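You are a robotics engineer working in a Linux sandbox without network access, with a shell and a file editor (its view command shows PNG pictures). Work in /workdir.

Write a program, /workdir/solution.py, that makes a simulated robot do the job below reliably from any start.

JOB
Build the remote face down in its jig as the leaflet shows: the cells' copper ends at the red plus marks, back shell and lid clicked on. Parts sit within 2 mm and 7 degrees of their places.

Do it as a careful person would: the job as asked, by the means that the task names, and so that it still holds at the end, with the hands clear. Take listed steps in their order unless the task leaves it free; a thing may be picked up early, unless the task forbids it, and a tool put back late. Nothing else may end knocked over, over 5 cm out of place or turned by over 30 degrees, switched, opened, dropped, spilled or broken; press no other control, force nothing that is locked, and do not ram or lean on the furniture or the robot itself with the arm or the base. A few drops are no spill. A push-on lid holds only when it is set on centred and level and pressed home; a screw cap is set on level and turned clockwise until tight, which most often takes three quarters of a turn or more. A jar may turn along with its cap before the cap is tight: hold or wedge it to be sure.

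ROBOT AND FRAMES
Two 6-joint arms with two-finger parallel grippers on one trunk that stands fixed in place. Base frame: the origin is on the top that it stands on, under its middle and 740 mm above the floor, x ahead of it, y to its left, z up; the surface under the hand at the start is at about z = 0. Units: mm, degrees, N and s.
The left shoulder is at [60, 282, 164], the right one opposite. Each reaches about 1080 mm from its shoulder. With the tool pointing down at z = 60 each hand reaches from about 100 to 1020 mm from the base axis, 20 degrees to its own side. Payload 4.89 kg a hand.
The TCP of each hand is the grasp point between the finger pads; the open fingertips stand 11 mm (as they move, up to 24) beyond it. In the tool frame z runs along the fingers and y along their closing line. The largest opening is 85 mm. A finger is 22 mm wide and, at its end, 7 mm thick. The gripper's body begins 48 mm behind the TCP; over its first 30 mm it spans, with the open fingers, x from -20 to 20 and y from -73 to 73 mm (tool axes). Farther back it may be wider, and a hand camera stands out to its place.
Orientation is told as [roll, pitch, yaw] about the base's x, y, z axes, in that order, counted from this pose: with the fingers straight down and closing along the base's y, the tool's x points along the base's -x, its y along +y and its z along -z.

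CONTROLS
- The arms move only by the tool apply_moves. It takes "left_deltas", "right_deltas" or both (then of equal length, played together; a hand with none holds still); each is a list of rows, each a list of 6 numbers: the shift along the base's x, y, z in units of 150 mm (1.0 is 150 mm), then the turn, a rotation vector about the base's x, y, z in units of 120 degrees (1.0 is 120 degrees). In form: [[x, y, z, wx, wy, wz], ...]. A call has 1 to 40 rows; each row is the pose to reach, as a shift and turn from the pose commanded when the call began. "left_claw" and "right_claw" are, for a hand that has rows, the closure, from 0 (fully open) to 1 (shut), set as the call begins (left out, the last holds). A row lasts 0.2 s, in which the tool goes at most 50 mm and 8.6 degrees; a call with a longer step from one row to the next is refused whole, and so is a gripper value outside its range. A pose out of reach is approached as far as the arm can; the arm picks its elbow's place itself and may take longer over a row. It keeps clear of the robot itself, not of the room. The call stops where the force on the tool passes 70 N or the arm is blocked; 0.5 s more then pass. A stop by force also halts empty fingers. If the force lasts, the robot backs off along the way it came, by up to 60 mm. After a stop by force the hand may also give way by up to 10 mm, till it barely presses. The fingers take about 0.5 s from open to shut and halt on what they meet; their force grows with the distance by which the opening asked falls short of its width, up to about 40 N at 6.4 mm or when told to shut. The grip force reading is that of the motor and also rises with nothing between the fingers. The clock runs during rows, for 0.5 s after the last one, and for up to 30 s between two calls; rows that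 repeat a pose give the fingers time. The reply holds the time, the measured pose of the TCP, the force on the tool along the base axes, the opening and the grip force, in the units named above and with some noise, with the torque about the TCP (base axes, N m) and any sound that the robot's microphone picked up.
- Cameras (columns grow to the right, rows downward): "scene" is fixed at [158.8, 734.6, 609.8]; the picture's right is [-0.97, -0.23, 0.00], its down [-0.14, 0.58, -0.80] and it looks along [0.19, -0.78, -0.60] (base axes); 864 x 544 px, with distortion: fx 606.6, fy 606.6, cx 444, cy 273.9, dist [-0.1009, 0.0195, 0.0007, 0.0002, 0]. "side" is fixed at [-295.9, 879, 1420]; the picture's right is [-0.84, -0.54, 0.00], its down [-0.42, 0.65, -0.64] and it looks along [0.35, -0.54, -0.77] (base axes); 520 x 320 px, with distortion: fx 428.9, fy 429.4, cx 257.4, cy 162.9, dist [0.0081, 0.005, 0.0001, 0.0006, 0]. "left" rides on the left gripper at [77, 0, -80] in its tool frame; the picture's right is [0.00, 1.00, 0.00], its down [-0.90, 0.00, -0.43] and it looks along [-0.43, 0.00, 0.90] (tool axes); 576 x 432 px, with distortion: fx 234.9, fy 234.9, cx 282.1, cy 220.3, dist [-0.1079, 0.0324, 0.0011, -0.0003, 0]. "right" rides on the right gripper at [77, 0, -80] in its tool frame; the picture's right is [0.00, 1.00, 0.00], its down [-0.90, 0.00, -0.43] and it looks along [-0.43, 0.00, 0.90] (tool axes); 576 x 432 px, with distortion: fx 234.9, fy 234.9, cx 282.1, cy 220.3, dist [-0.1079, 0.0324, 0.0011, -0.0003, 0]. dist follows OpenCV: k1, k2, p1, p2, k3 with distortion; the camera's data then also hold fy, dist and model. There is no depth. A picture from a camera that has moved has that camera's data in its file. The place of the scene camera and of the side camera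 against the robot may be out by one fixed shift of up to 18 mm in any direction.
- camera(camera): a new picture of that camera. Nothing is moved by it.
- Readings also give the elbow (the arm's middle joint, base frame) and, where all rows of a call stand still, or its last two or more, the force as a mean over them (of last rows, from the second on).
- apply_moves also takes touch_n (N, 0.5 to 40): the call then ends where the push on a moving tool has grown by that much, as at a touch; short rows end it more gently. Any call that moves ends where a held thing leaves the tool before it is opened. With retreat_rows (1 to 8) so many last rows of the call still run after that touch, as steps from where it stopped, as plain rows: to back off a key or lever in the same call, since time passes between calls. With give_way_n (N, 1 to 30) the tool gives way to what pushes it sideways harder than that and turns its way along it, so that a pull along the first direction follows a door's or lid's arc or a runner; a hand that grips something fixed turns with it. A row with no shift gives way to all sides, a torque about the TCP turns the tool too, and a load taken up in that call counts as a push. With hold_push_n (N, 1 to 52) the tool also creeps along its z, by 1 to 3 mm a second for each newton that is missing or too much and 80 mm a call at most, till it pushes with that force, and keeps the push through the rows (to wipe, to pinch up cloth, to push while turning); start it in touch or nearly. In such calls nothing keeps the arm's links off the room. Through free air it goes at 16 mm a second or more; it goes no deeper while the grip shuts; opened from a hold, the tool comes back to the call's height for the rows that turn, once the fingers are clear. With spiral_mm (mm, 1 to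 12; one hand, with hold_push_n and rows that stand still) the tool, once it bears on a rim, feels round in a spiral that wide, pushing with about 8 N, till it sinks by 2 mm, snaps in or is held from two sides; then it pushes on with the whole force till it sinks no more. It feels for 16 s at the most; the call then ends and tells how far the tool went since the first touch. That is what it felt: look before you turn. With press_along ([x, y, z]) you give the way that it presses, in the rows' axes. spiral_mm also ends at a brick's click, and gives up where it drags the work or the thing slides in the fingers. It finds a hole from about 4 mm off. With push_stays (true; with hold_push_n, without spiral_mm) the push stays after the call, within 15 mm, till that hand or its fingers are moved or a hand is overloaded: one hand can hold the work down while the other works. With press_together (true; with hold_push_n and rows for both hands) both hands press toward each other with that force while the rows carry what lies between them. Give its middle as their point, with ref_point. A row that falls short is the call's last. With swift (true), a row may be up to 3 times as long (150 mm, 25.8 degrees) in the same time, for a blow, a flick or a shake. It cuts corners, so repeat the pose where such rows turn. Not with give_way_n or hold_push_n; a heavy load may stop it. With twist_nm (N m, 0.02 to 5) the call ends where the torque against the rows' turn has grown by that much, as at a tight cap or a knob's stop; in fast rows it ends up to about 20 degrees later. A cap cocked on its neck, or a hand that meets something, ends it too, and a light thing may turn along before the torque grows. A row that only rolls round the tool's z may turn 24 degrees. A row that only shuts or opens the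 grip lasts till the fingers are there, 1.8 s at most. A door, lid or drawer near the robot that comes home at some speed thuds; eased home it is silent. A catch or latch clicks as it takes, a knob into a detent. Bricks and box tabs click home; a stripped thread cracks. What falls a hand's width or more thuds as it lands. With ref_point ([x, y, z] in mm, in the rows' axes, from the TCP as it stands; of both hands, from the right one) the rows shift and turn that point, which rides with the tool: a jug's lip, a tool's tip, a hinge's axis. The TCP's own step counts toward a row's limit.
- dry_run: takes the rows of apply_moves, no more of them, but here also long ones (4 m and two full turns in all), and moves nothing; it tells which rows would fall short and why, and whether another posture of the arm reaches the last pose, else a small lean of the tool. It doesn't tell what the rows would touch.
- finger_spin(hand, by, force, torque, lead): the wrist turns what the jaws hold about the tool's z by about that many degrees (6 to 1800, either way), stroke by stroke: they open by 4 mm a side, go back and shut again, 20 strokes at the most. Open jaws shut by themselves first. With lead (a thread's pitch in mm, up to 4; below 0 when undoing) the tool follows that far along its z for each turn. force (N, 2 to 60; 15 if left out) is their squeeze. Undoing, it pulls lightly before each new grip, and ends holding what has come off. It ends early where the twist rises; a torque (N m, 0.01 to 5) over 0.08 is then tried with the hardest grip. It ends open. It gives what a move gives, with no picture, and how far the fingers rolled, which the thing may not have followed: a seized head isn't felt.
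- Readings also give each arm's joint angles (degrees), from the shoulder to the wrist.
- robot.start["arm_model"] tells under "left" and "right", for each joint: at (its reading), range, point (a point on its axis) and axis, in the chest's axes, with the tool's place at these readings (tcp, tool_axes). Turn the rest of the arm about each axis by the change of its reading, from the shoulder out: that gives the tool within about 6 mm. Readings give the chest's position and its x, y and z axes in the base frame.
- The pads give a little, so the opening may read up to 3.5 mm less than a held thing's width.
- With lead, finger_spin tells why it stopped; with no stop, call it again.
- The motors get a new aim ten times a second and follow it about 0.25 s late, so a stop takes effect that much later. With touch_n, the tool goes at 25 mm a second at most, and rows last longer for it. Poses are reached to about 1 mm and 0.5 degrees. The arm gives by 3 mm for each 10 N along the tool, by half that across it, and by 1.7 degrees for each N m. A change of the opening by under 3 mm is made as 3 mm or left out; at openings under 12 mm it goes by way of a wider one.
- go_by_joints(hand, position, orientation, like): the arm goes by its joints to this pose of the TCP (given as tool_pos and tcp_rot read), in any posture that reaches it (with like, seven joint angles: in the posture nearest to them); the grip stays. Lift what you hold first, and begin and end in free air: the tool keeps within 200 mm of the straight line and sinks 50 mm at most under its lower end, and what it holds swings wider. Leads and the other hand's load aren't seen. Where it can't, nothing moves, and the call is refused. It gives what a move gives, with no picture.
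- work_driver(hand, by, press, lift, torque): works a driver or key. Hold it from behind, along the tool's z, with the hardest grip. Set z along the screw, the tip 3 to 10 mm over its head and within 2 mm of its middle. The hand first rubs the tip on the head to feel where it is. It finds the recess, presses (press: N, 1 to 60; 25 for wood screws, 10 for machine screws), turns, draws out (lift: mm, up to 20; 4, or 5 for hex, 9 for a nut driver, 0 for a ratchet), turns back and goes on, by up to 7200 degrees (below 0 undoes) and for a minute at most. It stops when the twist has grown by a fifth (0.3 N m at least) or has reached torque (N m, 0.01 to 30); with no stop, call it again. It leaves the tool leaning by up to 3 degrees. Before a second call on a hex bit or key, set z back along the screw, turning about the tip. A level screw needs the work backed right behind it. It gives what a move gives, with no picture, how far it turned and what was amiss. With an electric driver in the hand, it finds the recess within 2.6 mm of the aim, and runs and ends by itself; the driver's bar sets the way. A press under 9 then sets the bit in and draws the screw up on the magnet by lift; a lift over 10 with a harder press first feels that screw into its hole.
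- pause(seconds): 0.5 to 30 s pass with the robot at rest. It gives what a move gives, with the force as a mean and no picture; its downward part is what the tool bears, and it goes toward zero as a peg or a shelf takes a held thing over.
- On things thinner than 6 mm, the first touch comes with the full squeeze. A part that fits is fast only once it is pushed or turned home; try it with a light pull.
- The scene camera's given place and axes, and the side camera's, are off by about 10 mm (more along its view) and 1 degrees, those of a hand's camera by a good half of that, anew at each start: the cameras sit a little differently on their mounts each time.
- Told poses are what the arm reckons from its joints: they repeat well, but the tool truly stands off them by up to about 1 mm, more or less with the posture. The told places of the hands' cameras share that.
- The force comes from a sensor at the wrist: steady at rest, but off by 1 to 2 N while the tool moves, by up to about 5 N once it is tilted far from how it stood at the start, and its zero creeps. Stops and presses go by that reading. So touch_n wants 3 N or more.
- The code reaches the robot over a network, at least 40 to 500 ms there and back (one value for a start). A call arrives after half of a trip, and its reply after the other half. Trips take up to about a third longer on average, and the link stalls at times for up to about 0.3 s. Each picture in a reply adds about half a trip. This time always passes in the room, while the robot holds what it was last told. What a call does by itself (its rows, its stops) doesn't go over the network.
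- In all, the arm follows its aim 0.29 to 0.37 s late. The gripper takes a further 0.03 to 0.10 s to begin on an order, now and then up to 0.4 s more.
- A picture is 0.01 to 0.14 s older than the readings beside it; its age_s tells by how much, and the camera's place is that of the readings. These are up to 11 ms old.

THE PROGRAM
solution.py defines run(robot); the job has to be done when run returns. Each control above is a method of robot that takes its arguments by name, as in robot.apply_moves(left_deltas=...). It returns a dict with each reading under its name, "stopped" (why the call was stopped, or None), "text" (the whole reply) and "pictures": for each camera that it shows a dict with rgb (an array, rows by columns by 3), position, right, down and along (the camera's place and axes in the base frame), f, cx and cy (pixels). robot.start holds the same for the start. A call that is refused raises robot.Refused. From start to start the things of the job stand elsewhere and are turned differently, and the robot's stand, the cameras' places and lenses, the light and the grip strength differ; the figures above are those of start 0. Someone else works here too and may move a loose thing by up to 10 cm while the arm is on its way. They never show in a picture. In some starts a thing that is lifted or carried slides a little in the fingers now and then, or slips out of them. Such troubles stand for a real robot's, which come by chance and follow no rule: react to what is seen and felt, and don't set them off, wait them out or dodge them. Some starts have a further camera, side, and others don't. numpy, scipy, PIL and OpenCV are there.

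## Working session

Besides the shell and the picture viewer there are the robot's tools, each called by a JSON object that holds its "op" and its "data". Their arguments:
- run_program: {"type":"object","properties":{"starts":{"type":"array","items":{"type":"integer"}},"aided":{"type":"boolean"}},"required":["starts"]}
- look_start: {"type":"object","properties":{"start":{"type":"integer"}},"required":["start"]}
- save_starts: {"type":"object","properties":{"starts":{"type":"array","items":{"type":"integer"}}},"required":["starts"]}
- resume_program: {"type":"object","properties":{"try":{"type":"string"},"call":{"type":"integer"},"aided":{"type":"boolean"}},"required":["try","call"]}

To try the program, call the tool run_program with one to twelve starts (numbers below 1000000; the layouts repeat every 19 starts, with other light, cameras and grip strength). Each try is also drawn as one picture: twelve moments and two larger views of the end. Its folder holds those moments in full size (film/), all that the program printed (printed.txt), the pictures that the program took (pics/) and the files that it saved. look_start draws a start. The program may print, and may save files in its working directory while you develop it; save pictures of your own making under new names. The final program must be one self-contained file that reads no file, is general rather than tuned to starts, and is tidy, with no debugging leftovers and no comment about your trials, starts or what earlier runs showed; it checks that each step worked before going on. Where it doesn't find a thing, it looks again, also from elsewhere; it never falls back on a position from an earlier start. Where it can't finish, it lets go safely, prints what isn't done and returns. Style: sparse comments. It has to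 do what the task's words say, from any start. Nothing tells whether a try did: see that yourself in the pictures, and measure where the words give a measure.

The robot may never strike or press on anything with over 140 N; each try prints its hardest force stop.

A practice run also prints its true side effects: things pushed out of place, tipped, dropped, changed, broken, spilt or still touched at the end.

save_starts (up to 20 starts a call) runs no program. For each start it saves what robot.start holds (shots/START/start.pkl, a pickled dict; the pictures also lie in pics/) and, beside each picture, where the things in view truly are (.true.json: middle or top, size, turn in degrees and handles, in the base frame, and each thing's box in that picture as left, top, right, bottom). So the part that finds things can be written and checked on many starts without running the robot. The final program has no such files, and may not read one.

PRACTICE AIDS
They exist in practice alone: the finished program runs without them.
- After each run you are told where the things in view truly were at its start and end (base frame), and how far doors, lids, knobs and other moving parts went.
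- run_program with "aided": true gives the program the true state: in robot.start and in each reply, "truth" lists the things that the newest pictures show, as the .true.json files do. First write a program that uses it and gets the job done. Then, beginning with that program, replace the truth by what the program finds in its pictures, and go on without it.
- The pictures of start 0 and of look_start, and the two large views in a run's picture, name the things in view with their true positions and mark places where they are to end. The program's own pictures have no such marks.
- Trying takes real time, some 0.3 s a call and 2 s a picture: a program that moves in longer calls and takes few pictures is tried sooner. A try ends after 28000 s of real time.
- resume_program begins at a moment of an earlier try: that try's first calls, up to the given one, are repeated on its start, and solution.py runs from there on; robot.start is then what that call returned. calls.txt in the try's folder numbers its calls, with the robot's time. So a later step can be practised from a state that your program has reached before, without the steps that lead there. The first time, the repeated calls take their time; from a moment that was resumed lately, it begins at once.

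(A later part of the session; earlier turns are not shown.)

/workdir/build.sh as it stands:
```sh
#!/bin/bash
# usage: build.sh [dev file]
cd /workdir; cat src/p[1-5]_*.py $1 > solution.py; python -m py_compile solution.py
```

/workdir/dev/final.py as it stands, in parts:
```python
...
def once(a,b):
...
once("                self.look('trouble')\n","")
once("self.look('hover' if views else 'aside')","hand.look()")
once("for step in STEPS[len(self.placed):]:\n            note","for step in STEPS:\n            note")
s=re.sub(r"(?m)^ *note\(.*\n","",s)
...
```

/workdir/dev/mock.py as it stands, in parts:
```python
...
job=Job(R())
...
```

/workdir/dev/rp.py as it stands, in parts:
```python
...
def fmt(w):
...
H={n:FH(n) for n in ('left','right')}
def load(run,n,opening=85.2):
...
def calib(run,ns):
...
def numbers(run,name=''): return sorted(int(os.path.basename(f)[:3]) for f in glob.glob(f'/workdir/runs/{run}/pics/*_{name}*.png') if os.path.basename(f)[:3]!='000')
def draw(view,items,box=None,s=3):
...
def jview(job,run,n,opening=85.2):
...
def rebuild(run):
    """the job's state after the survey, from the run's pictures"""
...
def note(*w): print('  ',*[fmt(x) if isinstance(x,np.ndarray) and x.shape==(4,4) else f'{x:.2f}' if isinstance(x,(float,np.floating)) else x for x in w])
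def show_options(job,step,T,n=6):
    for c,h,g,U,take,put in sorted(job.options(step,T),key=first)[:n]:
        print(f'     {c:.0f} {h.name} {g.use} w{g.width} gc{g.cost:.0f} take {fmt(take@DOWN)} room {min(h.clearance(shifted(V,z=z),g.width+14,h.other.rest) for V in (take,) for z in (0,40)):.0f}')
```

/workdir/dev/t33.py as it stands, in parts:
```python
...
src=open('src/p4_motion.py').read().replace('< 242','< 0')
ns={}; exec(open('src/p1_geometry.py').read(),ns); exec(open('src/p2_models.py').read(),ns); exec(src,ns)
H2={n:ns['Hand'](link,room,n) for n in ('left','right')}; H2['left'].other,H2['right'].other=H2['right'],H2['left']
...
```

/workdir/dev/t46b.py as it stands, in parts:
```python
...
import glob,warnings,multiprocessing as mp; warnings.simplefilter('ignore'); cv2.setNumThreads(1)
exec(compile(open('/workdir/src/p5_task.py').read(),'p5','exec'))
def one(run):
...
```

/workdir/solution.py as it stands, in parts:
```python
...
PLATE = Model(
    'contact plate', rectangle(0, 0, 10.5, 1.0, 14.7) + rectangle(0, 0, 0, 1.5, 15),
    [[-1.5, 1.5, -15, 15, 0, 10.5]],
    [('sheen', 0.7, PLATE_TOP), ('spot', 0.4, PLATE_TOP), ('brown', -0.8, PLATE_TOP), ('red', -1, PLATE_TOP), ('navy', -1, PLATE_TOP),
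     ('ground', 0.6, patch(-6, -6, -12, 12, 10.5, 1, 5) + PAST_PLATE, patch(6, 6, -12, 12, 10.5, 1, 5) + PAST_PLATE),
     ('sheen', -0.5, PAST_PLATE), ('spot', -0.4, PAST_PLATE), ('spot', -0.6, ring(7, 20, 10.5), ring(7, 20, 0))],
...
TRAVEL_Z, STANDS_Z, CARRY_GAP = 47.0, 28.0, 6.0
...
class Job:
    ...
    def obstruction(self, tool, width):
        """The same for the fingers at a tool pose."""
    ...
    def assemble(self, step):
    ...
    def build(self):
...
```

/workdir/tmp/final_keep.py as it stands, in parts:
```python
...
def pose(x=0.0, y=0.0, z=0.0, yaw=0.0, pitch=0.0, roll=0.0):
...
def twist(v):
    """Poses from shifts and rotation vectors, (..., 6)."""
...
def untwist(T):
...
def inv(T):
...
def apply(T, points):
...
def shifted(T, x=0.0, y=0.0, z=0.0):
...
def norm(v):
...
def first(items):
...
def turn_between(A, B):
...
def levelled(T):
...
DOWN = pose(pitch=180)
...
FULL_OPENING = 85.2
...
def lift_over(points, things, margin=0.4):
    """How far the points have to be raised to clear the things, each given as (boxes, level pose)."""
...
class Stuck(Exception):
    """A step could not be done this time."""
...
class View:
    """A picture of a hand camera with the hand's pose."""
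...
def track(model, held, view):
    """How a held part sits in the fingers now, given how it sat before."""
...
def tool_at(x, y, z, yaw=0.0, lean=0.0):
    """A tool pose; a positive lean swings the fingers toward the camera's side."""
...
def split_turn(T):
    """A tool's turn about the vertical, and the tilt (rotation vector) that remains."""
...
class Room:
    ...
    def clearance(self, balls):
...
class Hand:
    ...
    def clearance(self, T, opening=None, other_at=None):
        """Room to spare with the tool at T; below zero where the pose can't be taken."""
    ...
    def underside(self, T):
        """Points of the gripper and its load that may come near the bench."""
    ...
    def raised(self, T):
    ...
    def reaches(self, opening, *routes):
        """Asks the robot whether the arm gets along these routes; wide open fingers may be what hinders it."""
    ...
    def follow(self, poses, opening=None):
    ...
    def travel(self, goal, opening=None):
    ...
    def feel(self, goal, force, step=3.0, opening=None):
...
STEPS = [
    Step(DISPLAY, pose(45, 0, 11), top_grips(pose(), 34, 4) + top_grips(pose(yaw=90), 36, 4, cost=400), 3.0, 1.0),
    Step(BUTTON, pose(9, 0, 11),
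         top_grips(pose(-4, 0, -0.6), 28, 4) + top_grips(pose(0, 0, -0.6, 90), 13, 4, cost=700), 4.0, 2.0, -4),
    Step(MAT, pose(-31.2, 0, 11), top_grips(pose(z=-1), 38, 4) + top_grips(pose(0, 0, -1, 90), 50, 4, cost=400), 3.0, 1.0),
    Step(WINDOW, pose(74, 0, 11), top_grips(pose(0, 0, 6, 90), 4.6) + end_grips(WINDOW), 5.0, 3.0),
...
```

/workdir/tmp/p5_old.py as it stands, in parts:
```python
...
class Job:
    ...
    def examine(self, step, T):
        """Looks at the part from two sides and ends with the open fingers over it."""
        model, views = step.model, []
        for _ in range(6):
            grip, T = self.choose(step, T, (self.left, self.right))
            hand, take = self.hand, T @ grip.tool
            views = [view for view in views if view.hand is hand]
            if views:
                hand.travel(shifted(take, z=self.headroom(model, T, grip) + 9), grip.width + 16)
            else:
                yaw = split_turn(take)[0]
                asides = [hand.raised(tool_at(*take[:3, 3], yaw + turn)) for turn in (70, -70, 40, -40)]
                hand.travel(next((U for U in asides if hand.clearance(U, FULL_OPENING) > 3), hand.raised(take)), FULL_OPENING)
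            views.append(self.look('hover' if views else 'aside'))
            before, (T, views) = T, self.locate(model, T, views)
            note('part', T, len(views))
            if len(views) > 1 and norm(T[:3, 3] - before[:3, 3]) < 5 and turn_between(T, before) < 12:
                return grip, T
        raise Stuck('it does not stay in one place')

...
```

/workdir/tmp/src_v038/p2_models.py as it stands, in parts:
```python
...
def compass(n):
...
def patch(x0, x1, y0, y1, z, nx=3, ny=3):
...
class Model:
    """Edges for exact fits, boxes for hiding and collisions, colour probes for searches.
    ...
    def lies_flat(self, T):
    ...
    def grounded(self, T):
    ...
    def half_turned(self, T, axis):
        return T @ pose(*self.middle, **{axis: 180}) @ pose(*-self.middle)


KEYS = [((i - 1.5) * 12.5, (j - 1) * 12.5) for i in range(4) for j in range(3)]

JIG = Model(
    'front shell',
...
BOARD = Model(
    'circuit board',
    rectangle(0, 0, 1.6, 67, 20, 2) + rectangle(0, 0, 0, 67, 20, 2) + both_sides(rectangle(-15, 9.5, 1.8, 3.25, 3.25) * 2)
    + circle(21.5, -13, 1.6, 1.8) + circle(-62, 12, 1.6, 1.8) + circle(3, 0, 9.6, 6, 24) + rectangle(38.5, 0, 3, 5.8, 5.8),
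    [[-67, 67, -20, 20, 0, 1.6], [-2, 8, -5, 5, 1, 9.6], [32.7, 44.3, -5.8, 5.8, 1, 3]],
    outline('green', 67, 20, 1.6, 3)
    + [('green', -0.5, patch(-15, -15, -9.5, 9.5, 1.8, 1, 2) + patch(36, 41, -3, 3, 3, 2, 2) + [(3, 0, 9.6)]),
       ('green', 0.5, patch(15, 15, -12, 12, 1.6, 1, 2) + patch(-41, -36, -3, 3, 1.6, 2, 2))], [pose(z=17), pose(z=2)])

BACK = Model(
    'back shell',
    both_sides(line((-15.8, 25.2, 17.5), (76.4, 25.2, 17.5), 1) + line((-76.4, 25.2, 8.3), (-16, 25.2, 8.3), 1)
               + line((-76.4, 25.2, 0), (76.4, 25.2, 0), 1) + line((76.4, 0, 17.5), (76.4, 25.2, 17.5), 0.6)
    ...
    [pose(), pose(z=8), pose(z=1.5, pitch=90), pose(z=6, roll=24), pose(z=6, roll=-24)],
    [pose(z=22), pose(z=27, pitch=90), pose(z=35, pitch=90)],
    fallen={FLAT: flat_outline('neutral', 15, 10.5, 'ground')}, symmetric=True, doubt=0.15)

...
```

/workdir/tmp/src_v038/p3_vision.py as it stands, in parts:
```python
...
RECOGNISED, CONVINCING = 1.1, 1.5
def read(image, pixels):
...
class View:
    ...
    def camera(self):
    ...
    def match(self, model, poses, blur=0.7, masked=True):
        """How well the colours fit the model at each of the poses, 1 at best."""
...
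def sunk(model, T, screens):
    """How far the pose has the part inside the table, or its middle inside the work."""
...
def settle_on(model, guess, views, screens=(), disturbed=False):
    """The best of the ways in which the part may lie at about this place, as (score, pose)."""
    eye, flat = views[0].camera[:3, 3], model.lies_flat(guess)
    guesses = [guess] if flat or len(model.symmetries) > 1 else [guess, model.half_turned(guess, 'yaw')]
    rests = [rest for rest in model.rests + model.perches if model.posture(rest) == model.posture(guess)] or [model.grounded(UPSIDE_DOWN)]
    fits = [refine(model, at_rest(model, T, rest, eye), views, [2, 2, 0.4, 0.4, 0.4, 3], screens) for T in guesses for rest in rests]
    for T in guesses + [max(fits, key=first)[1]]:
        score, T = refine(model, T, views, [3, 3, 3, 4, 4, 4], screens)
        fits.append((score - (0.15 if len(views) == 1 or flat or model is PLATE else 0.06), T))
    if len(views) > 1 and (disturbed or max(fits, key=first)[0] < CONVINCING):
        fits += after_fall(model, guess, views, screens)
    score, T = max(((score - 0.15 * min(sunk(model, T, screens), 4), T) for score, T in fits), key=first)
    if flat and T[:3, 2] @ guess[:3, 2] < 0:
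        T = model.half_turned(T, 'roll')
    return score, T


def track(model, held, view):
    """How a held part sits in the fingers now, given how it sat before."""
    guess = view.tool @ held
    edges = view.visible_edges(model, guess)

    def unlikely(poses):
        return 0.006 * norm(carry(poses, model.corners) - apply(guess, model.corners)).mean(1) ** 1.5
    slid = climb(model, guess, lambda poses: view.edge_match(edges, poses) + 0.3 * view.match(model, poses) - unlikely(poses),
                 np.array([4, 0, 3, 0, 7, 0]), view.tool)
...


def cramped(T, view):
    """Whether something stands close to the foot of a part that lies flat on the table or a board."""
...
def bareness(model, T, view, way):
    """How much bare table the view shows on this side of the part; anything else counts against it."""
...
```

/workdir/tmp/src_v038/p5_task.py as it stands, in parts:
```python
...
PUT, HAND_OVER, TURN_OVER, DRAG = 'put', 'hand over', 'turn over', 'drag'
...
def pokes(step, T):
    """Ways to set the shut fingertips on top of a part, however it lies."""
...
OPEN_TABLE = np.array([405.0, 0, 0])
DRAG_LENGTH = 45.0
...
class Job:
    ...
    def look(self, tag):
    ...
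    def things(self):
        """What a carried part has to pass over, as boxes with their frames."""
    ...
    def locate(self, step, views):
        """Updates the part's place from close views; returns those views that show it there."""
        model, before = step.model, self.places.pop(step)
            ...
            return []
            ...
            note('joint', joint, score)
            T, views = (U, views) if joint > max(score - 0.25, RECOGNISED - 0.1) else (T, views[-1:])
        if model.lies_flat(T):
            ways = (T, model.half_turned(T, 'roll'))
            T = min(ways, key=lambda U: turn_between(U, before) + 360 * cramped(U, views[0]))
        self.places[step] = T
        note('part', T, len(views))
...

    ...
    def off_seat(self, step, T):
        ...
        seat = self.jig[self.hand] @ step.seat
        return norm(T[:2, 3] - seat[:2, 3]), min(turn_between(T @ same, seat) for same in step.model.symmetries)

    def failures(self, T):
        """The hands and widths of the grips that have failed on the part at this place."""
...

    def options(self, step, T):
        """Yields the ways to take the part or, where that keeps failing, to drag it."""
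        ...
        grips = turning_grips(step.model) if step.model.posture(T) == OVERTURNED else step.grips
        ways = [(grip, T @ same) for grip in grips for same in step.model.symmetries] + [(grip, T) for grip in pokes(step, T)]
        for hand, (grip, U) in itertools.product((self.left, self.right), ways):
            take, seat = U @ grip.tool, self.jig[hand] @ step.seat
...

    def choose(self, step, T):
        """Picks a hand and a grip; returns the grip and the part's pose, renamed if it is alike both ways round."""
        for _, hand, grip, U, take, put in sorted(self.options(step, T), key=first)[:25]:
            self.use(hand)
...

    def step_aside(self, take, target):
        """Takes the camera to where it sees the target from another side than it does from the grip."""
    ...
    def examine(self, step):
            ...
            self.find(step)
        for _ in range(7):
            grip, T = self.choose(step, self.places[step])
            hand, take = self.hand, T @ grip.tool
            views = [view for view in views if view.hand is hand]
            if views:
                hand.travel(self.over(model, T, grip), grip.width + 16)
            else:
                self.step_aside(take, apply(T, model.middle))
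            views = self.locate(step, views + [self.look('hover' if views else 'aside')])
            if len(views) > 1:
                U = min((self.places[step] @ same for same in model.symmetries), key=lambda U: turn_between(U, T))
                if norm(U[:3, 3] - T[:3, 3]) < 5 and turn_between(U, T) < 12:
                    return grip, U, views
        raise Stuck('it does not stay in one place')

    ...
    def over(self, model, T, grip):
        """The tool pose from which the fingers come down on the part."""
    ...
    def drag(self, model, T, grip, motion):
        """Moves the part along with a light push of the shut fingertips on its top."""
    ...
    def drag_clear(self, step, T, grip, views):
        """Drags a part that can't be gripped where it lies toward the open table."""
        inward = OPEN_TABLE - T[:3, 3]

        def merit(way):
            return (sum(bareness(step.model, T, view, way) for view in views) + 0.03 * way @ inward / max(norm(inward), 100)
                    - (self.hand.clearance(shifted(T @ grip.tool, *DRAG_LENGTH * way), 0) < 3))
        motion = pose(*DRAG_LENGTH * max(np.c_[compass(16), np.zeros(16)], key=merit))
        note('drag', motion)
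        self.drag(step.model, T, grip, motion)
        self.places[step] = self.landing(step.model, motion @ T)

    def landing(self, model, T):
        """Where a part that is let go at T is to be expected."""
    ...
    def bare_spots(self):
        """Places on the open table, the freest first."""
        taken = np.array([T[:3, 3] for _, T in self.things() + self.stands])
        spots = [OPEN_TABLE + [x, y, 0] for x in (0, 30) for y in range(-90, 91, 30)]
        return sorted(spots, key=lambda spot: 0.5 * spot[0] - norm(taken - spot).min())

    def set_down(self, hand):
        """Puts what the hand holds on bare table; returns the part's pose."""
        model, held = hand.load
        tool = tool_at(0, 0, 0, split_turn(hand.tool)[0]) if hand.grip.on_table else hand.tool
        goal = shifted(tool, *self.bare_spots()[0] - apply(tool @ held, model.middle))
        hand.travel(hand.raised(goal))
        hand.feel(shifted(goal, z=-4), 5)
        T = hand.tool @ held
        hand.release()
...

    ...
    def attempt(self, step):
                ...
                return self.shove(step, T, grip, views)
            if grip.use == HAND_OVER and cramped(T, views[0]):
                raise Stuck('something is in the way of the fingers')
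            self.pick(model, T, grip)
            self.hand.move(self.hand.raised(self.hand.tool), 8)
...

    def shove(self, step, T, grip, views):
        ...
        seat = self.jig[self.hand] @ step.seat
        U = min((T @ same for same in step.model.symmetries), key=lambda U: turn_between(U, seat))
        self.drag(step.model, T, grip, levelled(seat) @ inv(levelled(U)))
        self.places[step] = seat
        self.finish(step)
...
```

```bash
cd /workdir; cp -r src tmp/src_v040; python - <<'E'
def edit(f,*pairs):
    s=open(f).read()
    for a,b in pairs:
        assert s.count(a)==1,a
        s=s.replace(a,b)
    open(f,'w').write(s)
edit('src/p2_models.py',
("""        return T @ pose(*self.middle, **{axis: 180}) @ pose(*-self.middle)
""","""        return T @ pose(*self.middle, **{axis: 180}) @ pose(*-self.middle)

    def aliases(self, T):
        \"\"\"The poses that come to the same; of a part that lies flat, either long edge may become the foot.\"\"\"
        return [U @ same for U in [T, self.half_turned(T, 'roll')][:1 + self.lies_flat(T)] for same in self.symmetries]
"""),
("""[pose(z=17), pose(z=2)])

BACK =""","""[pose(z=17), pose(z=2)])
BOARD_SIDES = Model('board sides', [], BOARD.boxes,
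                    [('green', sign, patch(-64, 64, -y, y, 1.6, 40, 2)) for sign, y in ((1, 19.3), (-1, 20.7))])

BACK ="""),
("""    [pose(z=22), pose(z=27, pitch=90), pose(z=35, pitch=90)],
""","""    [pose(z=22), pose(z=27, pitch=90), pose(z=35, pitch=90), pose(z=6.3, roll=7), pose(z=6.3, roll=-7)],
"""))
edit('src/p3_vision.py',
("""    eye, flat = views[0].camera[:3, 3], model.lies_flat(guess)
""","""    eye, flat = views[0].camera[:3, 3], model.lies_flat(guess)
"""),
("""    score, T = max(((score - 0.15 * min(sunk(model, T, screens), 4), T) for score, T in fits), key=first)
    if flat and T[:3, 2] @ guess[:3, 2] < 0:
        T = model.half_turned(T, 'roll')
    return score, T
""","""    return max(((score - 0.15 * min(sunk(model, T, screens), 4), T) for score, T in fits), key=first)


def swivelled(guess, view):
    \"\"\"The circuit board hangs by its round capacitor, and may have turned about it.\"\"\"
    angles = np.arange(-25, 25.1, 0.25)
    poses = guess @ pose(3) @ twist(np.outer(angles, np.eye(6)[5])) @ pose(-3)
    return poses[(view.match(BOARD_SIDES, poses, masked=False) - 0.004 * abs(angles)).argmax()]
"""),
("""    guess = view.tool @ held
    edges""","""    guess = swivelled(view.tool @ held, view) if model is BOARD else view.tool @ held
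    edges"""))
edit('src/p5_task.py',
("max(score - 0.25, RECOGNISED - 0.1)","max(score - 0.33, RECOGNISED - 0.1)"),
("""        if model.lies_flat(T):
            ways = (T, model.half_turned(T, 'roll'))
            T = min(ways, key=lambda U: turn_between(U, before) + 360 * cramped(U, views[0]))
""",""),
("def options(self, step, T):","def options(self, step, T, views):"),
("""        ways = [(grip, T @ same) for grip in grips for same in step.model.symmetries] + [(grip, T) for grip in pokes(step, T)]
""","""        aliases = [U for U in step.model.aliases(T) if not (views and step.model.lies_flat(U) and cramped(U, views[0]))]
        ways = list(itertools.product(grips, aliases)) + [(grip, T) for grip in pokes(step, T)]
"""),
("def choose(self, step, T):","def choose(self, step, T, views):"),
("sorted(self.options(step, T), key=first)","sorted(self.options(step, T, views), key=first)"),
("""        for _ in range(7):
            grip, T = self.choose(step, self.places[step])
            hand, take = self.hand, T @ grip.tool
            views = [view for view in views if view.hand is hand]
            if views:
                hand.travel(self.over(model, T, grip), grip.width + 16)
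            else:
                self.step_aside(take, apply(T, model.middle))
            views = self.locate(step, views + [self.look('hover' if views else 'aside')])
            if len(views) > 1:
                U = min((self.places[step] @ same for same in model.symmetries), key=lambda U: turn_between(U, T))
                if norm(U[:3, 3] - T[:3, 3]) < 5 and turn_between(U, T) < 12:
                    return grip, U, views
""","""        for _ in range(6):
            grip, T = self.choose(step, self.places[step], views)
            views = [view for view in views if view.hand is self.hand]
            if not views:
                self.step_aside(T @ grip.tool, apply(T, model.middle))
                views = self.locate(step, [self.look('aside')])
                U = model.nearest(self.places[step], T)
                if not views or model.lies_flat(T) or norm(apply(U - T, model.middle)[:2]) > 6 or turn_between(U, T) > 50:
                    continue
            self.hand.travel(self.over(model, T, grip), grip.width + 16)
            views = self.locate(step, views + [self.look('hover')])
            U = model.nearest(self.places[step], T)
            if len(views) > 1 and norm(U[:3, 3] - T[:3, 3]) < 5 and turn_between(U, T) < 12:
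                return grip, U, views
"""),
("""        inward = OPEN_TABLE - T[:3, 3]

        def merit(way):
            return (sum(bareness(step.model, T, view, way) for view in views) + 0.03 * way @ inward / max(norm(inward), 100)
                    - (self.hand.clearance(shifted(T @ grip.tool, *DRAG_LENGTH * way), 0) < 3))
        motion = pose(*DRAG_LENGTH * max(np.c_[compass(16), np.zeros(16)], key=merit))
        note('drag', motion)
        self.drag(step.model, T, grip, motion)
        self.places[step] = self.landing(step.model, motion @ T)
""","""        inward, top = OPEN_TABLE - T[:3, 3], T @ grip.tool

        def merit(way):
            return sum(bareness(step.model, T, view, way) for view in views) + 0.03 * way @ inward / max(norm(inward), 100)
        in_vain = sum(width == 0 for _, width in self.failures(T))
        for way in sorted(np.c_[compass(16), np.zeros(16)], key=merit, reverse=True)[2 * in_vain % 8:]:
            motion = pose(*DRAG_LENGTH * way)
            if self.hand.clearance(motion @ top, 0) > 3 and self.hand.reaches(FULL_OPENING, [top, motion @ top]):
                note('drag', motion)
                self.drag(step.model, T, grip, motion)
                self.places[step] = self.landing(step.model, motion @ T)
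                return
        raise Stuck('there is no room to drag it')
"""),
("for x in (0, 30) for y in range(-90, 91, 30)]","for x in (-30, 0, 30) for y in range(-90, 91, 30)]"),
("""    def set_down(self, hand):
        \"\"\"Puts what the hand holds on bare table; returns the part's pose.\"\"\"
        model, held = hand.load
        tool = tool_at(0, 0, 0, split_turn(hand.tool)[0]) if hand.grip.on_table else hand.tool
        goal = shifted(tool, *self.bare_spots()[0] - apply(tool @ held, model.middle))
        hand.travel(hand.raised(goal))
        hand.feel(shifted(goal, z=-4), 5)
""","""    def parking_poses(self, hand):
        \"\"\"Tool poses that have the held part on bare table, the best first.\"\"\"
        (model, held), poses = hand.load, []
        tool = tool_at(0, 0, 0, split_turn(hand.tool)[0]) if hand.grip.on_table else hand.tool
        for (rank, spot), turn in itertools.product(enumerate(self.bare_spots()), range(-90, 91, 30)):
            part = pose(yaw=turn) @ tool @ held
            T = model.grounded(shifted(part, *spot - apply(part, model.middle))) @ inv(held)
            room = min(hand.clearance(U, hand.grip.width + 16) for U in (T, hand.raised(T)))
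            if room > 0:
                overlap = lift_over(hand.underside(T), self.things() + self.stands, 12)
                poses.append((3 * overlap + rank + abs(turn) / 10 + max(0, 30 - room), T))
        return [T for _, T in sorted(poses, key=first)]

    def set_down(self, hand):
        \"\"\"Puts what the hand holds on bare table or, failing that, right where it is; returns the part's pose.\"\"\"
        model, held = hand.load
        for T in self.parking_poses(hand)[:25]:
            route = hand.route(hand.raised(T))
            if hand.reaches(FULL_OPENING, route, [T]):
                hand.follow(route)
                break
        hand.feel(shifted(model.grounded(hand.tool @ held), z=-8) @ inv(held), 5)
"""),
("""            if grip.use == HAND_OVER and cramped(T, views[0]):
                raise Stuck('something is in the way of the fingers')
""",""),
("""        U = min((T @ same for same in step.model.symmetries), key=lambda U: turn_between(U, seat))
        self.drag(step.model, T, grip, levelled(seat) @ inv(levelled(U)))
""","""        self.drag(step.model, T, grip, levelled(seat) @ inv(levelled(step.model.nearest(T, seat))))
"""),
("min(turn_between(T @ same, seat) for same in step.model.symmetries)","turn_between(step.model.nearest(T, seat), seat)"),
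)
edit('src/p2_models.py',
("""for same in self.symmetries]
""","""for same in self.symmetries]

    def nearest(self, T, other):
        return min(self.aliases(T), key=lambda U: turn_between(U, other))
"""))
edit('dev/final.py',("""once("self.look('hover' if views else 'aside')","hand.look()")\n""",""))
E
sed -i 's/job.options(step,T)/job.options(step,T,views)/; s/def show_options(job,step,T,n=6)/def show_options(job,step,T,n=6,views=())/' dev/rp.py
python dev/y1.py; grep -n "half_turned\|symmetries" src/*.py
```

```text
calib <227.9 4.9 0.7 r-0.0 p-0.0 y-90.1> 0.7479083965609902 [ 2.57  1.64  2.99  0.21 -0.07 -0.04]
1.7174567 <308.6 229.2 17.8 r-0.2 p-0.4 y-88.4>
<308.0 227.2 61.9 r-0.1 p-0.1 y91.6>
190 [ 0.5  -0.2   0.41 -0.25 -0.01  0.22] 0.59 free [ 0.42 -0.55  0.51 -1.01  0.2   0.18] 1.43 <-225.0 79.7 33.3 r-0.2 p0.1 y1.4>
193 [ 0.53 -0.01  0.64 -0.36  0.12  3.08] 0.53 free [ 0.84 -0.87  0.45 -2.1   0.03  3.09] 1.37 <-1.3 -0.0 26.8 r-0.1 p-0.1 y-2.9>
198 [ 0.83  0.07  0.53 -0.37 -0.37  3.07] 0.53 free [ 1.47 -1.31 -0.04 -3.25 -0.65  2.99] 1.38 <-2.5 -0.3 23.3 r-0.1 p1.6 y-2.3>
204 [ 0.27  0.29 -0.31 -0.25  1.96  3.63] 0.53 free [ 0.72  0.62 -1.35 -0.15  2.35  3.33] 1.36 <-4.0 -1.1 24.2 r-0.7 p2.8 y-2.7>
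209 [ 0.67  0.54 -0.95 -0.38  1.35  3.75] 0.52 free [ 0.11  0.63 -0.56 -0.21  2.89  3.65] 1.41 <-3.6 -1.1 24.8 r-0.2 p2.7 y-2.8>
215 [ 0.72  0.51 -1.07 -0.41  0.93  4.29] 0.53 free [-0.01  0.2   0.01 -0.97  2.31  4.31] 1.41 <-3.6 -1.5 25.6 r-0.2 p2.7 y-4.2>
221 [ 0.57  0.57 -1.04 -0.5   1.37  4.69] 0.54 free [-0.06 -1.08 -0.13 -4.07  3.16  4.45] 1.34 <-3.0 -0.8 26.4 r0.2 p1.5 y-4.9>
227 [ 0.59  0.51 -1.12 -0.6   1.4   4.82] 0.52 free [ 0.26  0.13 -0.8  -1.38  3.1   4.79] 1.37 <-3.4 -1.6 24.5 r0.4 p1.6 y-5.1>
232 [ 0.62  0.35 -0.95 -0.65  1.38  5.38] 0.48 free [ 0.12 -0.17  0.07 -0.37  2.15  6.36] 1.43 <-3.4 -1.1 24.0 r-0.1 p1.0 y-6.2>
238 [ 0.27  0.34 -0.52 -0.49  2.04  5.63] 0.57 free [ 0.25  0.45 -0.26  0.06  1.9   5.9 ] 1.44 <-2.9 -1.4 23.7 r0.1 p-0.0 y-7.0>
243 [ 0.48  0.28 -0.27 -0.29  1.7   6.02] 0.58 free [ 0.46  0.45 -0.41 -0.2   1.78  5.8 ] 1.41 <-2.2 -1.6 22.7 r-0.3 p0.2 y-7.5>
250 [ 0.62  0.13 -0.12 -0.08  1.5   6.53] 0.56 free [ 0.58  0.12 -0.39 -1.35  1.65  5.56] 1.36 <-1.4 -0.4 24.9 r-0.0 p0.0 y-8.4>
src/p2_models.py:99:        self.symmetries = [pose(), pose(yaw=180)][:1 + symmetric]
src/p2_models.py:117:    def half_turned(self, T, axis):
src/p2_models.py:122:        return [U @ same for U in [T, self.half_turned(T, 'roll')][:1 + self.lies_flat(T)] for same in self.symmetries]
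src/p3_vision.py:262:    turns = twist(np.outer(np.arange(0, 360 / len(model.symmetries), 7.5), np.eye(6)[5]))
src/p3_vision.py:334:            for U in [T, model.half_turned(T, 'yaw')][:3 - len(model.symmetries)]:
src/p3_vision.py:344:    guesses = [guess] if flat or len(model.symmetries) > 1 else [guess, model.half_turned(guess, 'yaw')]
src/p3_vision.py:410:    fits = [refine(JIG, U, [view], [5, 5, 5, 2, 2, 2]) for T in rough for U in (T, JIG.half_turned(T, 'yaw'))]
src/p5_task.py:509:        note('marks', redness(step.seat), redness(CELL.half_turned(step.seat, 'yaw')))
src/p5_task.py:510:        step.seat = max((step.seat, CELL.half_turned(step.seat, 'yaw')), key=redness)
```

```bash
cd /workdir; cat > dev/y5.py <<'E'
exec(open('/workdir/dev/rp.py').read())
for d in sorted(glob.glob('/workdir/runs/03[2-8]_*/shots.pkl')):
    try: S=pickle.load(open(d,'rb'))
    except Exception: continue
    sh=[s for s in S['shots'] if s['step']==4 and s['tag'] in('lifted','over') and s['load'] is not None]
    out=[]
    for s in sh[:3]:
        h=H[s['name']]; h.tool,h.opening,h.mount=s['tool'],s['opening'],S['mounts'][s['name']]; v=View(s['picture'],h)
        g=v.tool@s['load']; sw=swivelled(g,v); new=track(BOARD,s['load'],v)
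        keep=swivelled; swivelled=lambda g,v:g; old=track(BOARD,s['load'],v); swivelled=keep
        out.append(f"sw{untwist(inv(g)@sw)[5]:.1f} d{norm(apply(new,BOARD.corners)-apply(old,BOARD.corners)).max():.1f}")
    if out: print(d.split('/')[-2],' | '.join(out))
run='040_start5713'; jig=calib(run,[12,15,18]); held=None
g=STEPS[4].grips; v=load(run,190,12); grip=min(g,key=lambda g:turn_between(pose(308,229,17,-88)@g.tool,v.tool)); held=inv(grip.tool); o=[]
for n in [n for n in numbers(run) if n>=190][::4]:
    v=load(run,n,12); held=track(BOARD,held,v); o.append(f'{untwist(held@grip.tool)[5]:.1f}')
print(*o)
cv2.imwrite('/workdir/tmp/a.png',draw(v,[(BOARD,v.tool@held,(0,0,255))],(200,100,400,380),2))
E
time python dev/y5.py
```

```text
035_start1908 sw0.2 d0.1 | sw0.0 d0.0
035_start1909 sw-0.0 d0.0 | sw0.0 d0.0
035_start1911 sw-0.0 d0.0 | sw0.0 d0.0
035_start1912 sw-0.0 d0.0 | sw0.0 d0.0
035_start1913 sw-0.0 d0.0 | sw0.0 d0.0
035_start1914 sw0.0 d0.0 | sw0.0 d0.0
035_start1915 sw-0.2 d0.1 | sw-0.0 d0.0
037_start1900 sw0.2 d0.1 | sw0.0 d0.0
037_start1901 sw0.3 d0.1 | sw-0.3 d0.0 | sw-0.0 d0.0
037_start1902 sw-0.3 d0.0 | sw-0.0 d0.0
037_start1904 sw-0.0 d0.0
037_start1905 sw0.3 d0.1 | sw0.0 d0.0 | sw0.0 d0.0
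037_start1906 sw-0.3 d0.1 | sw0.7 d0.4 | sw0.0 d0.0
037_start1907 sw-0.5 d0.1 | sw0.2 d0.0
038_start1916 sw0.0 d0.0 | sw-0.0 d0.0
038_start1917 sw-0.3 d0.0 | sw-0.0 d0.0
038_start1918 sw0.2 d0.1 | sw0.0 d0.0
038_start1919 sw0.3 d0.1 | sw-0.2 d0.4
038_start1922 sw-0.5 d0.2 | sw-0.0 d0.0
038_start1929 sw-0.2 d0.0 | sw0.0 d0.0
038_start1931 sw0.0 d0.0 | sw-0.0 d0.0
038_start1933 sw-0.2 d0.0 | sw0.0 d0.0
calib <227.9 4.9 0.7 r-0.0 p-0.0 y-90.1> 0.7479000456995709 [ 2.57  1.64  2.99  0.21 -0.07 -0.04]
0.2 4.2 6.0 6.8 7.3 7.8 8.3 8.8 9.0 9.3 10.6 10.7 11.3 11.8 11.8 11.7 11.5 11.4 11.6 11.7 11.6
real	0m21.599s
user	0m22.918s
sys	0m1.756s
```

```bash
cd /workdir; cat > dev/y6.py <<'E'
exec(open('/workdir/dev/rp.py').read())
import time
run='040_start5718'; _n=note; note=lambda *a:None; job=rebuild(run); note=_n; job.placed=STEPS[:6]; st=STEPS[6]
for s in job.placed: job.places.pop(s,None)
vs=[]
for n,o in ((245,85.2),(249,19)):
    v=jview(job,run,n,o); vs=job.locate(st,vs+[v])
def park(job,step,n,o):
    v=jview(job,run,n,o); h=job.hand; seat=shifted(job.jig[h]@step.seat,z=15)
    h.grip=min(step.grips,key=lambda g:min(turn_between(seat@s@g.tool,h.tool) for s in step.model.symmetries)); h.load=(step.model,inv(h.tool)@seat)
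    t=time.time(); P=job.parking_poses(h); print(len(P),time.time()-t)
    for T in P[:3]: print('  ',fmt(T@h.load[1]),fmt(T@DOWN),round(h.clearance(T)),h.route(h.raised(T)) is not None)
park(job,st,265,2.8)
run='040_start5713'; note=lambda *a:None; job=rebuild(run); note=_n; job.placed=STEPS[:4]; print(fmt(job.room.leaflet))
park(job,STEPS[4],198,12)
run='040_start5716'; job=rebuild(run); job.placed=STEPS[:6]
for s in job.placed: job.places.pop(s,None)
vs=[]
for n in (242,253):
    v=jview(job,run,n); vs=job.locate(st,vs+[v]); show_options(job,st,job.places[st],2,vs)
for ns,G in (((361,364),pose(282,-440,6,0,90)),((460,463),pose(300,-455,1.5,0,90)),((525,532),pose(301,-477,1.5,-3,90))):
    job.places[st]=G; vs=[]
    for n,o in zip(ns,(85.2,46 if ns[0]<500 else 16)):
        v=jview(job,run,n,o); vs=job.locate(st,vs+[v])
    show_options(job,st,job.places[st],6,vs)
E
time python dev/y6.py
```

```text
   seen 1.17 <256.7 -110.6 3.1 r25.0 p0.4 y51.9>
   part <254.9 -110.0 6.3 r7.0 p0.1 y44.0> 1
   seen 1.53 <253.9 -109.0 5.3 r26.5 p-0.5 y39.0>
   joint 1.32 1.54
   part <255.4 -110.8 6.6 r-7.0 p-0.3 y38.4> 2
49 0.6569998264312744
   <375.0 90.0 0.0 r-0.1 p-0.0 y-90.1> <374.5 90.3 28.8 r0.3 p-0.4 y-0.5> 29 True
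   <375.0 60.0 0.0 r-0.1 p-0.0 y-90.1> <374.5 60.3 28.8 r0.3 p-0.4 y-0.5> 29 True
   <375.0 -30.0 0.0 r-0.1 p-0.0 y-90.1> <374.5 -29.7 28.8 r0.3 p-0.4 y-0.5> 28 True
right [10, 12, 15, 18, 22, 25, 28, 32, 35] 0.7479083965609902
left [40, 43, 45, 48, 52, 55, 58, 62, 65] 0.7743222947897063
<550.6 8.2 0.0 r0.0 p0.0 y-98.5>
47 0.7192602157592773
   <375.0 60.0 0.0 r-0.0 p-0.0 y-90.1> <374.7 58.6 20.3 r-0.3 p-1.1 y90.7> 49 True
   <375.0 90.0 0.0 r-0.0 p-0.0 y-120.1> <374.0 88.9 20.3 r-0.3 p-1.1 y60.7> 42 True
   <375.0 -30.0 0.0 r-0.0 p-0.0 y-90.1> <374.7 -31.4 20.3 r-0.3 p-1.1 y90.7> 37 True
   seen 1.44 <277.3 -443.5 0.1 r2.9 p-0.0 y169.8>
   part <277.5 -442.7 -0.0 r-0.0 p-0.1 y170.9> 1
     474 left put w3 gc0 take <277.5 -442.7 28.9 r-0.1 p0.0 y-99.1> room 20
     530 left put w3 gc0 take <277.5 -442.7 28.9 r-0.1 p0.0 y-99.1> room 20
   seen 1.48 <276.6 -437.6 2.6 r24.5 p-1.8 y-0.3>
   joint 1.50 1.64
   part <274.5 -444.8 6.3 r-7.0 p0.0 y-11.4> 2
     482 left put w3 gc0 take <275.2 -441.4 35.1 r-0.0 p-7.0 y-101.4> room 22
     529 left put w3 gc0 take <275.2 -441.4 35.1 r-0.0 p-7.0 y-101.4> room 22
   seen 1.31 <292.1 -442.7 -3.1 r139.9 p86.9 y-50.5>
   part <289.8 -443.1 1.4 r-28.2 p90.0 y142.5> 1
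   seen 1.17 <295.8 -446.4 -8.3 r27.7 p88.6 y-165.4>
   joint 1.44 1.32
   part <289.7 -444.4 1.5 r-8.4 p89.9 y161.8> 2
     2495 left drag w0.0 gc0 take <284.6 -443.5 27.1 r-0.0 p-0.0 y-45.0> room 23
     2498 left drag w0.0 gc0 take <284.6 -443.5 27.1 r0.0 p-0.0 y-90.0> room 23
     2585 left drag w0.0 gc0 take <284.6 -443.5 27.1 r-0.0 p-0.0 y0.0> room 23
     2588 left drag w0.0 gc0 take <284.6 -443.5 27.1 r0.0 p0.0 y-135.0> room 23
     2675 left drag w0.0 gc0 take <284.6 -443.5 27.1 r0.0 p-0.0 y45.0> room 23
     2678 left drag w0.0 gc0 take <284.6 -443.5 27.1 r0.0 p-0.0 y180.0> room 23
   seen 1.28 <309.3 -445.1 -5.8 r65.3 p86.6 y67.1>
   part <306.9 -447.7 1.5 r3.6 p90.0 y4.0> 1
   seen 1.23 <310.4 -447.9 -2.9 r166.2 p86.2 y167.5>
   joint 1.47 1.68
   part <306.9 -447.0 1.1 r-6.3 p89.9 y-5.4> 2
     2481 left drag w0.0 gc0 take <312.1 -446.9 26.6 r-0.0 p-0.0 y-45.0> room 38
     2490 left drag w0.0 gc0 take <312.1 -446.9 26.6 r0.0 p-0.0 y-90.0> room 38
     2571 left drag w0.0 gc0 take <312.1 -446.9 26.6 r-0.0 p-0.0 y0.0> room 38
     2580 left drag w0.0 gc0 take <312.1 -446.9 26.6 r0.0 p0.0 y-135.0> room 38
     2655 right drag w0.0 gc0 take <312.1 -446.9 26.6 r-0.0 p-0.0 y-45.0> room 38
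     2661 left drag w0.0 gc0 take <312.1 -446.9 26.6 r0.0 p-0.0 y45.0> room 38
   seen 1.48 <306.9 -474.8 -7.3 r158.0 p87.8 y154.7>
   part <302.6 -477.1 1.4 r172.5 p89.9 y168.8> 1
   seen 1.47 <316.1 -482.9 -6.2 r-179.1 p85.3 y-2.6>
   joint 1.59 1.71
   part <302.6 -478.6 1.4 r1.1 p89.9 y-2.4> 2
     354 right hand over w30.0 gc0 take <296.1 -478.2 23.7 r0.0 p-0.1 y-3.5> room 32
     362 right hand over w30.0 gc0 take <296.1 -478.2 23.7 r0.0 p-0.1 y-3.5> room 32
     451 right hand over w30.0 gc0 take <319.6 -479.6 23.8 r-0.0 p0.1 y176.5> room 51
     458 right hand over w30.0 gc0 take <319.6 -479.6 23.8 r-0.0 p0.1 y176.5> room 51
     2436 right drag w0.0 gc0 take <307.9 -478.9 26.9 r-0.0 p-0.0 y-45.0> room 40
     2526 right drag w0.0 gc0 take <307.9 -478.9 26.9 r0.0 p-0.0 y-90.0> room 44
real	0m57.465s
user	1m19.942s
sys	0m0.399s
```

```bash
cd /workdir; cat > dev/rs.sh <<'E'
#!/bin/bash
# rs.sh RUN CALL PLACED HAND [extra python file]
cd /workdir; ./build.sh dev/aid.py
python - "$@" >> solution.py <<'P'
import sys,pickle
run,call,placed,hand=sys.argv[1:5]
R=pickle.load(open(f'/workdir/tmp/state_{run}.pkl','rb')); R.update(call=int(call),placed=int(placed),hand=hand)
R['places']={k:v for k,v in R['places'].items() if k>=int(placed)}
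print('RESUME =',R)
P
[ -n "$5" ] && cat $5 >> solution.py; python -m py_compile solution.py
E
chmod +x dev/rs.sh
cat > tmp/e_one.py <<'E'
def experiment(job):
    job.stands = [(np.array([[-70, 70, -70, 70, 0, STANDS_Z]]), pose(*T[:2, 3])) for T in job.places.values() if T[2, 3] > 10]
    job.assemble(STEPS[len(job.placed)])
E
dev/rs.sh 040_start5716 206 6 right tmp/e_one.py
```

```text
(no output)
```

{"op": "resume_program", "data": {"try": "040_start5716", "call": 206}}

```text
start 5716: the program ran to its end; ended at 373 s after 23 calls; force stops 0; side effects: none; picture: runs/041_start5716/film.png
truly, at the start (base frame, mm): display middle [187.0, 164.0, 19.0], turned -98.0 degrees; key mat middle [198.0, 241.0, 20.0], turned -98.0 degrees; orange power button middle [208.0, 305.0, 21.0], turned -98.0 degrees; red window middle [438.0, 353.0, 6.0], turned 102.0 degrees; circuit board middle [266.0, 186.0, 22.0], turned -98.0 degrees; small black cell middle [254.0, -287.0, 19.0], turned -85.0 degrees; small black cell middle [261.0, -372.0, 19.0], turned -85.0 degrees; back shell middle [327.0, -256.0, 19.0], turned -85.0 degrees; battery lid middle [389.0, -442.0, 8.0], turned -66.0 degrees; leaflet middle [563.0, -140.0, 133.0], turned -73.0 degrees; right parts board middle [291.0, -304.0, 14.0], turned -85.0 degrees; front shell middle [278.0, -45.0, 14.0], turned -90.0 degrees
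truly, at the end (base frame, mm): display middle [278.0, -90.0, 13.0], turned -90.0 degrees; red window middle [279.0, -119.0, 17.0], turned -89.0 degrees; circuit board middle [278.0, -44.0, 21.0], turned -90.0 degrees; contact plate middle [278.0, 23.0, 26.0], turned 90.0 degrees; small black cell middle [254.0, -287.0, 19.0], turned -85.0 degrees; small black cell middle [261.0, -372.0, 19.0], turned -85.0 degrees; back shell middle [278.0, -45.0, 23.0], turned -90.0 degrees; battery lid middle [389.0, -442.0, 8.0], turned -66.0 degrees; front shell middle [278.0, -45.0, 14.0], turned -90.0 degrees; left parts board middle [228.0, 201.0, 9.0], turned -98.0 degrees; leaflet middle [563.0, -140.0, 133.0], turned -73.0 degrees; right parts board middle [291.0, -304.0, 14.0], turned -85.0 degrees
```

```bash
cd /workdir; cut -c1-160 runs/041_start5716/log.txt; sed -n 455,466p runs/040_start5716/calls.txt
```

```text
[207] chose right 3 0.00 put
[210] seen 1.47 <278.0 -438.8 -0.0 r28.5 p-2.3 y1.5>
[210] part <277.4 -442.7 -0.0 r0.0 p0.1 y-9.5> 1
[212] seen 1.38 <275.4 -439.7 7.3 r27.8 p-1.6 y1.1>
[212] joint 1.44 1.49
[212] part <275.3 -439.1 6.8 r-28.5 p1.5 y-178.9> 2
[215] grip [ 0.78  0.54  0.26 -0.3  -0.16 -0.07] 2.80 29.9 [ 1.  -0.3  1.8]
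[217] held [ 0.  0. -0. -0.  0.  0.] 2.80
[219] held [ 0.  0. -0. -0.  0.  0.] 2.80
[219] jig [-0.33 -0.06 -0.27  0.   -0.03  0.31] 0.86
[221] down 1.19 [-0.26  0.01  0.91  0.37 -0.09 -0.49] [ 0.  -0.6  0.5]
[221] down 1.19 [-0.26  0.01  0.91  0.37 -0.09 -0.49] [ 0.  -0.6  0.5]
[226] press 8 True -1.03 [0.1 0.2 1.1]
[229] pressed [ 0.09 -0.35 -0.04 -0.07  0.    0.08] 0.40
[229] == end (wall 929s, robot 372s)
455 823.8 s dry_run
456 827.9 s apply_moves
457 828.0 s camera
458 831.5 s apply_moves
459 835.8 s apply_moves
460 839.1 s apply_moves
461 840.4 s apply_moves
462 841.7 s apply_moves
463 843.2 s apply_moves
464 843.7 s dry_run
465 843.8 s dry_run
466 843.9 s dry_run
```

```bash
cd /workdir; tail -50 runs/037_start1900/solution.py | cut -c1-200; cat dev/sum.sh; cat dev/sub.py
```

```text
            note('  true', tag, *((t['centre'], t['yaw'], t['tilt']) if t else ()))
        return v
def run(robot):
    job = Logged(robot)
    try:
        if 'RESUME' in globals():
            R = RESUME; NOW[0] = R['call']
            for h in (job.left, job.right): h.mount = np.array(R['mounts'][h.name]); job.jig[h] = np.array(R['jig'][h.name])
            job.hand = getattr(job, R['hand']); job.placed = STEPS[:R['placed']]
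            job.room.left, job.room.right, job.room.front = R['room'][:3]; job.room.leaflet = np.array(R['room'][3]); job.room.leaflet_boxes = LEAFLET.boxes
            job.places = {STEPS[k]: np.array(T) for k, T in R['places'].items()}
            globals().get('experiment', lambda j: j.build())(job)
        else: globals().get('experiment', lambda j: j.run())(job)
        note('==', 'end')
    except Exception: traceback.print_exc(file=LOG); print('CRASH')
    pickle.dump(dict(shots=job.shots, mounts={h.name: h.mount for h in (job.left, job.right)}, jig={h.name: T for h, T in job.jig.items()}, state=job.state()), open('shots.pkl', 'wb'))

# practice only: let parts fall on the work, to exercise the recovery
PATIENCE = 330
_put = Job.put; DROPS = set(); RNG = [None]; PLAN = [None]
SETS = [{0, 1, 2, 3, 4, 5, 6}, {3, 4, 7, 8, 9}, {1, 3, 5, 6}, {0, 2, 7, 8, 9}]
def put(self, step):
    hand = self.hand; k = len(self.placed); rng = RNG[0]
    if k in PLAN[0] and k not in DROPS:
        DROPS.add(k)
        def tool(jig, height): return jig @ shifted(step.seat, 0, 0, height) @ inv(hand.load[1])
        goal = tool(self.jig[hand], max(step.entry, self.obstruction(tool(pose(), 0), hand.grip.width)) + 7)
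        poses = hand.route(goal)
        fine = [U for A, B in zip([hand.tool] + poses, poses) for U in hand.between(A, B, 3)]
        path = np.array([T[:3, 3] for T in fine]); left = norm(path[:, :2] - path[-1, :2])
        want = rng.uniform(3, 28); i = int(abs(left - want).argmin())
        near = int(norm(np.array([T[:3, 3] for T in poses]) - path[i]).argmin())
        hand.follow(poses[:max(0, near)] + hand.between(poses[near - 1] if near else hand.tool, fine[i]))
        lean = twist(np.r_[rng.uniform(-3, 3, 2), 0, rng.normal(size=2) * (5 if hand.grip.width < 6 else 1.0), rng.normal() * 4])
        T = hand.tool; hand.play(hand.between(T, pose(*T[:3, 3]) @ lean @ pose(*-T[:3, 3]) @ T))
        note('DROP', inv(self.jig[hand] @ step.seat) @ hand.tool @ hand.load[1], 'left', left[i])
        hand.play([hand.tool] * 2, hand.grip.width + 5)
        hand.play([shifted(hand.tool, z=6)] * 2, hand.grip.width + 5)
        raise Stuck('the held thing left the tool (practice)')
    return _put(self, step)
Job.put = put
def experiment(job):
    RNG[0] = np.random.default_rng(int(abs(job.left.tool[0, 3]) * 1000 + abs(job.right.tool[1, 3]) * 77))
    PLAN[0] = SETS[RNG[0].integers(4)]; note('plan', PLAN[0])
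    last = max(PLAN[0]); build = job.assemble
    def assemble(step):
        if STEPS.index(step) > last: raise Stuck("practice over")
        build(step)
    job.assemble = assemble
    job.run()
#!/bin/bash
for r in /workdir/runs/$1_*; do echo "## $(basename $r)"; grep "TROUBLE\|] == \|turning\|Traceback\|GAVE\|dragged\|offered\|leant\|held push" $r/log.txt | sed 's/(wall.*//; s/stopped in row//; s/; the commanded.*//; s/TROUBLE/!/; s/== //; s/turning.*/turning/; s/dragged.*/dragged/; s/offered.*/offered/' | cut -c1-90 | head -${N:-45} | tr '\n' '|'; echo; done
def sub(p, pairs):
    s=open('/workdir/'+p).read()
    for a,b in pairs:
        assert s.count(a)==1,(p,a,s.count(a))
        s=s.replace(a,b)
    open('/workdir/'+p,'w').write(s)
def cut(p,a,b):
    s=open('/workdir/'+p).read(); i=s.index(a); return s[i:s.index(b,i)]
```

```bash
cd /workdir; cat > tmp/e_park.py <<'E'

# practice only: set parts down on purpose, and drag a plate on purpose, to exercise the recovery
PATIENCE = 450
_put = Job.put; DONE = set(); PLAN = [set()]
PLANS = {(235, 194): (set(), 5), (244, 214): ({6, 7, 9}, 9), (187, 164): (set(), 6), (291, 277): ({0, 1, 2, 3}, 3), (186, 232): ({4, 5, 6}, 6), (283, 167): ({3, 4, 5}, 5)}
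def put(self, step):
    hand = self.hand; k = len(self.placed)
    if k in PLAN[0] and k not in DONE:
        DONE.add(k)
        def tool(jig, height): return jig @ shifted(step.seat, 0, 0, height) @ inv(hand.load[1])
        hand.travel(tool(self.jig[hand], max(step.entry, self.obstruction(tool(pose(), 0), hand.grip.width)) + 5))
        self.places[step] = self.set_down(hand); note('PARKED', self.places[step])
        raise Stuck('it does not go in (practice)')
    return _put(self, step)
Job.put = put
def experiment(job):
    build = job.assemble; K = []
    def assemble(step):
        if not K: K.append(min(PLANS, key=lambda p: norm(job.places[STEPS[0]][:2, 3] - p))); PLAN[0] = PLANS[K[0]][0]; note('plan', K[0], PLAN[0])
        if STEPS.index(step) > PLANS[K[0]][1]: raise Stuck("practice over")
        if step.model is PLATE and K[0] == (187, 164):
            attempt = job.attempt
            def once(step):
                job.attempt = attempt
                job.setbacks += [(job.right, step.grips[0], job.places[step])] * 3
                return attempt(step)
            job.attempt = once
        build(step)
    job.assemble = assemble
    job.run()
E
./build.sh dev/aid.py; cat tmp/e_park.py >> solution.py; python -m py_compile solution.py; for s in 1 2 3; do timeout 250 python dev/mock.py $s 0.12 038_start1916 | tail -1 | cut -c1-900; done
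```

```text
== display | == power button | == key mat | TROUBLE force | == red window | TROUBLE force | == circuit board | == back shell | == contact plate | == cell | == cell | TROUBLE the fingers did not get it | == battery lid | calls 220 15 s
== display | == power button | == key mat | == red window | TROUBLE force | TROUBLE force | TROUBLE the fingers did not get it | TROUBLE force | TROUBLE force | == circuit board | TROUBLE the fingers did not get it | == back shell | TROUBLE it does not sit in its place | TROUBLE the fingers did not get it | TROUBLE force | == contact plate | == cell | == cell | == battery lid | TROUBLE it does not sit in its place | calls 370 36 s
== display | TROUBLE force | == power button | == key mat | == red window | == circuit board | == back shell | TROUBLE force | TROUBLE force | == contact plate | == cell | TROUBLE force | == cell | TROUBLE force | TROUBLE the fingers did not get it | TROUBLE force | == battery lid | calls 305 24 s
```

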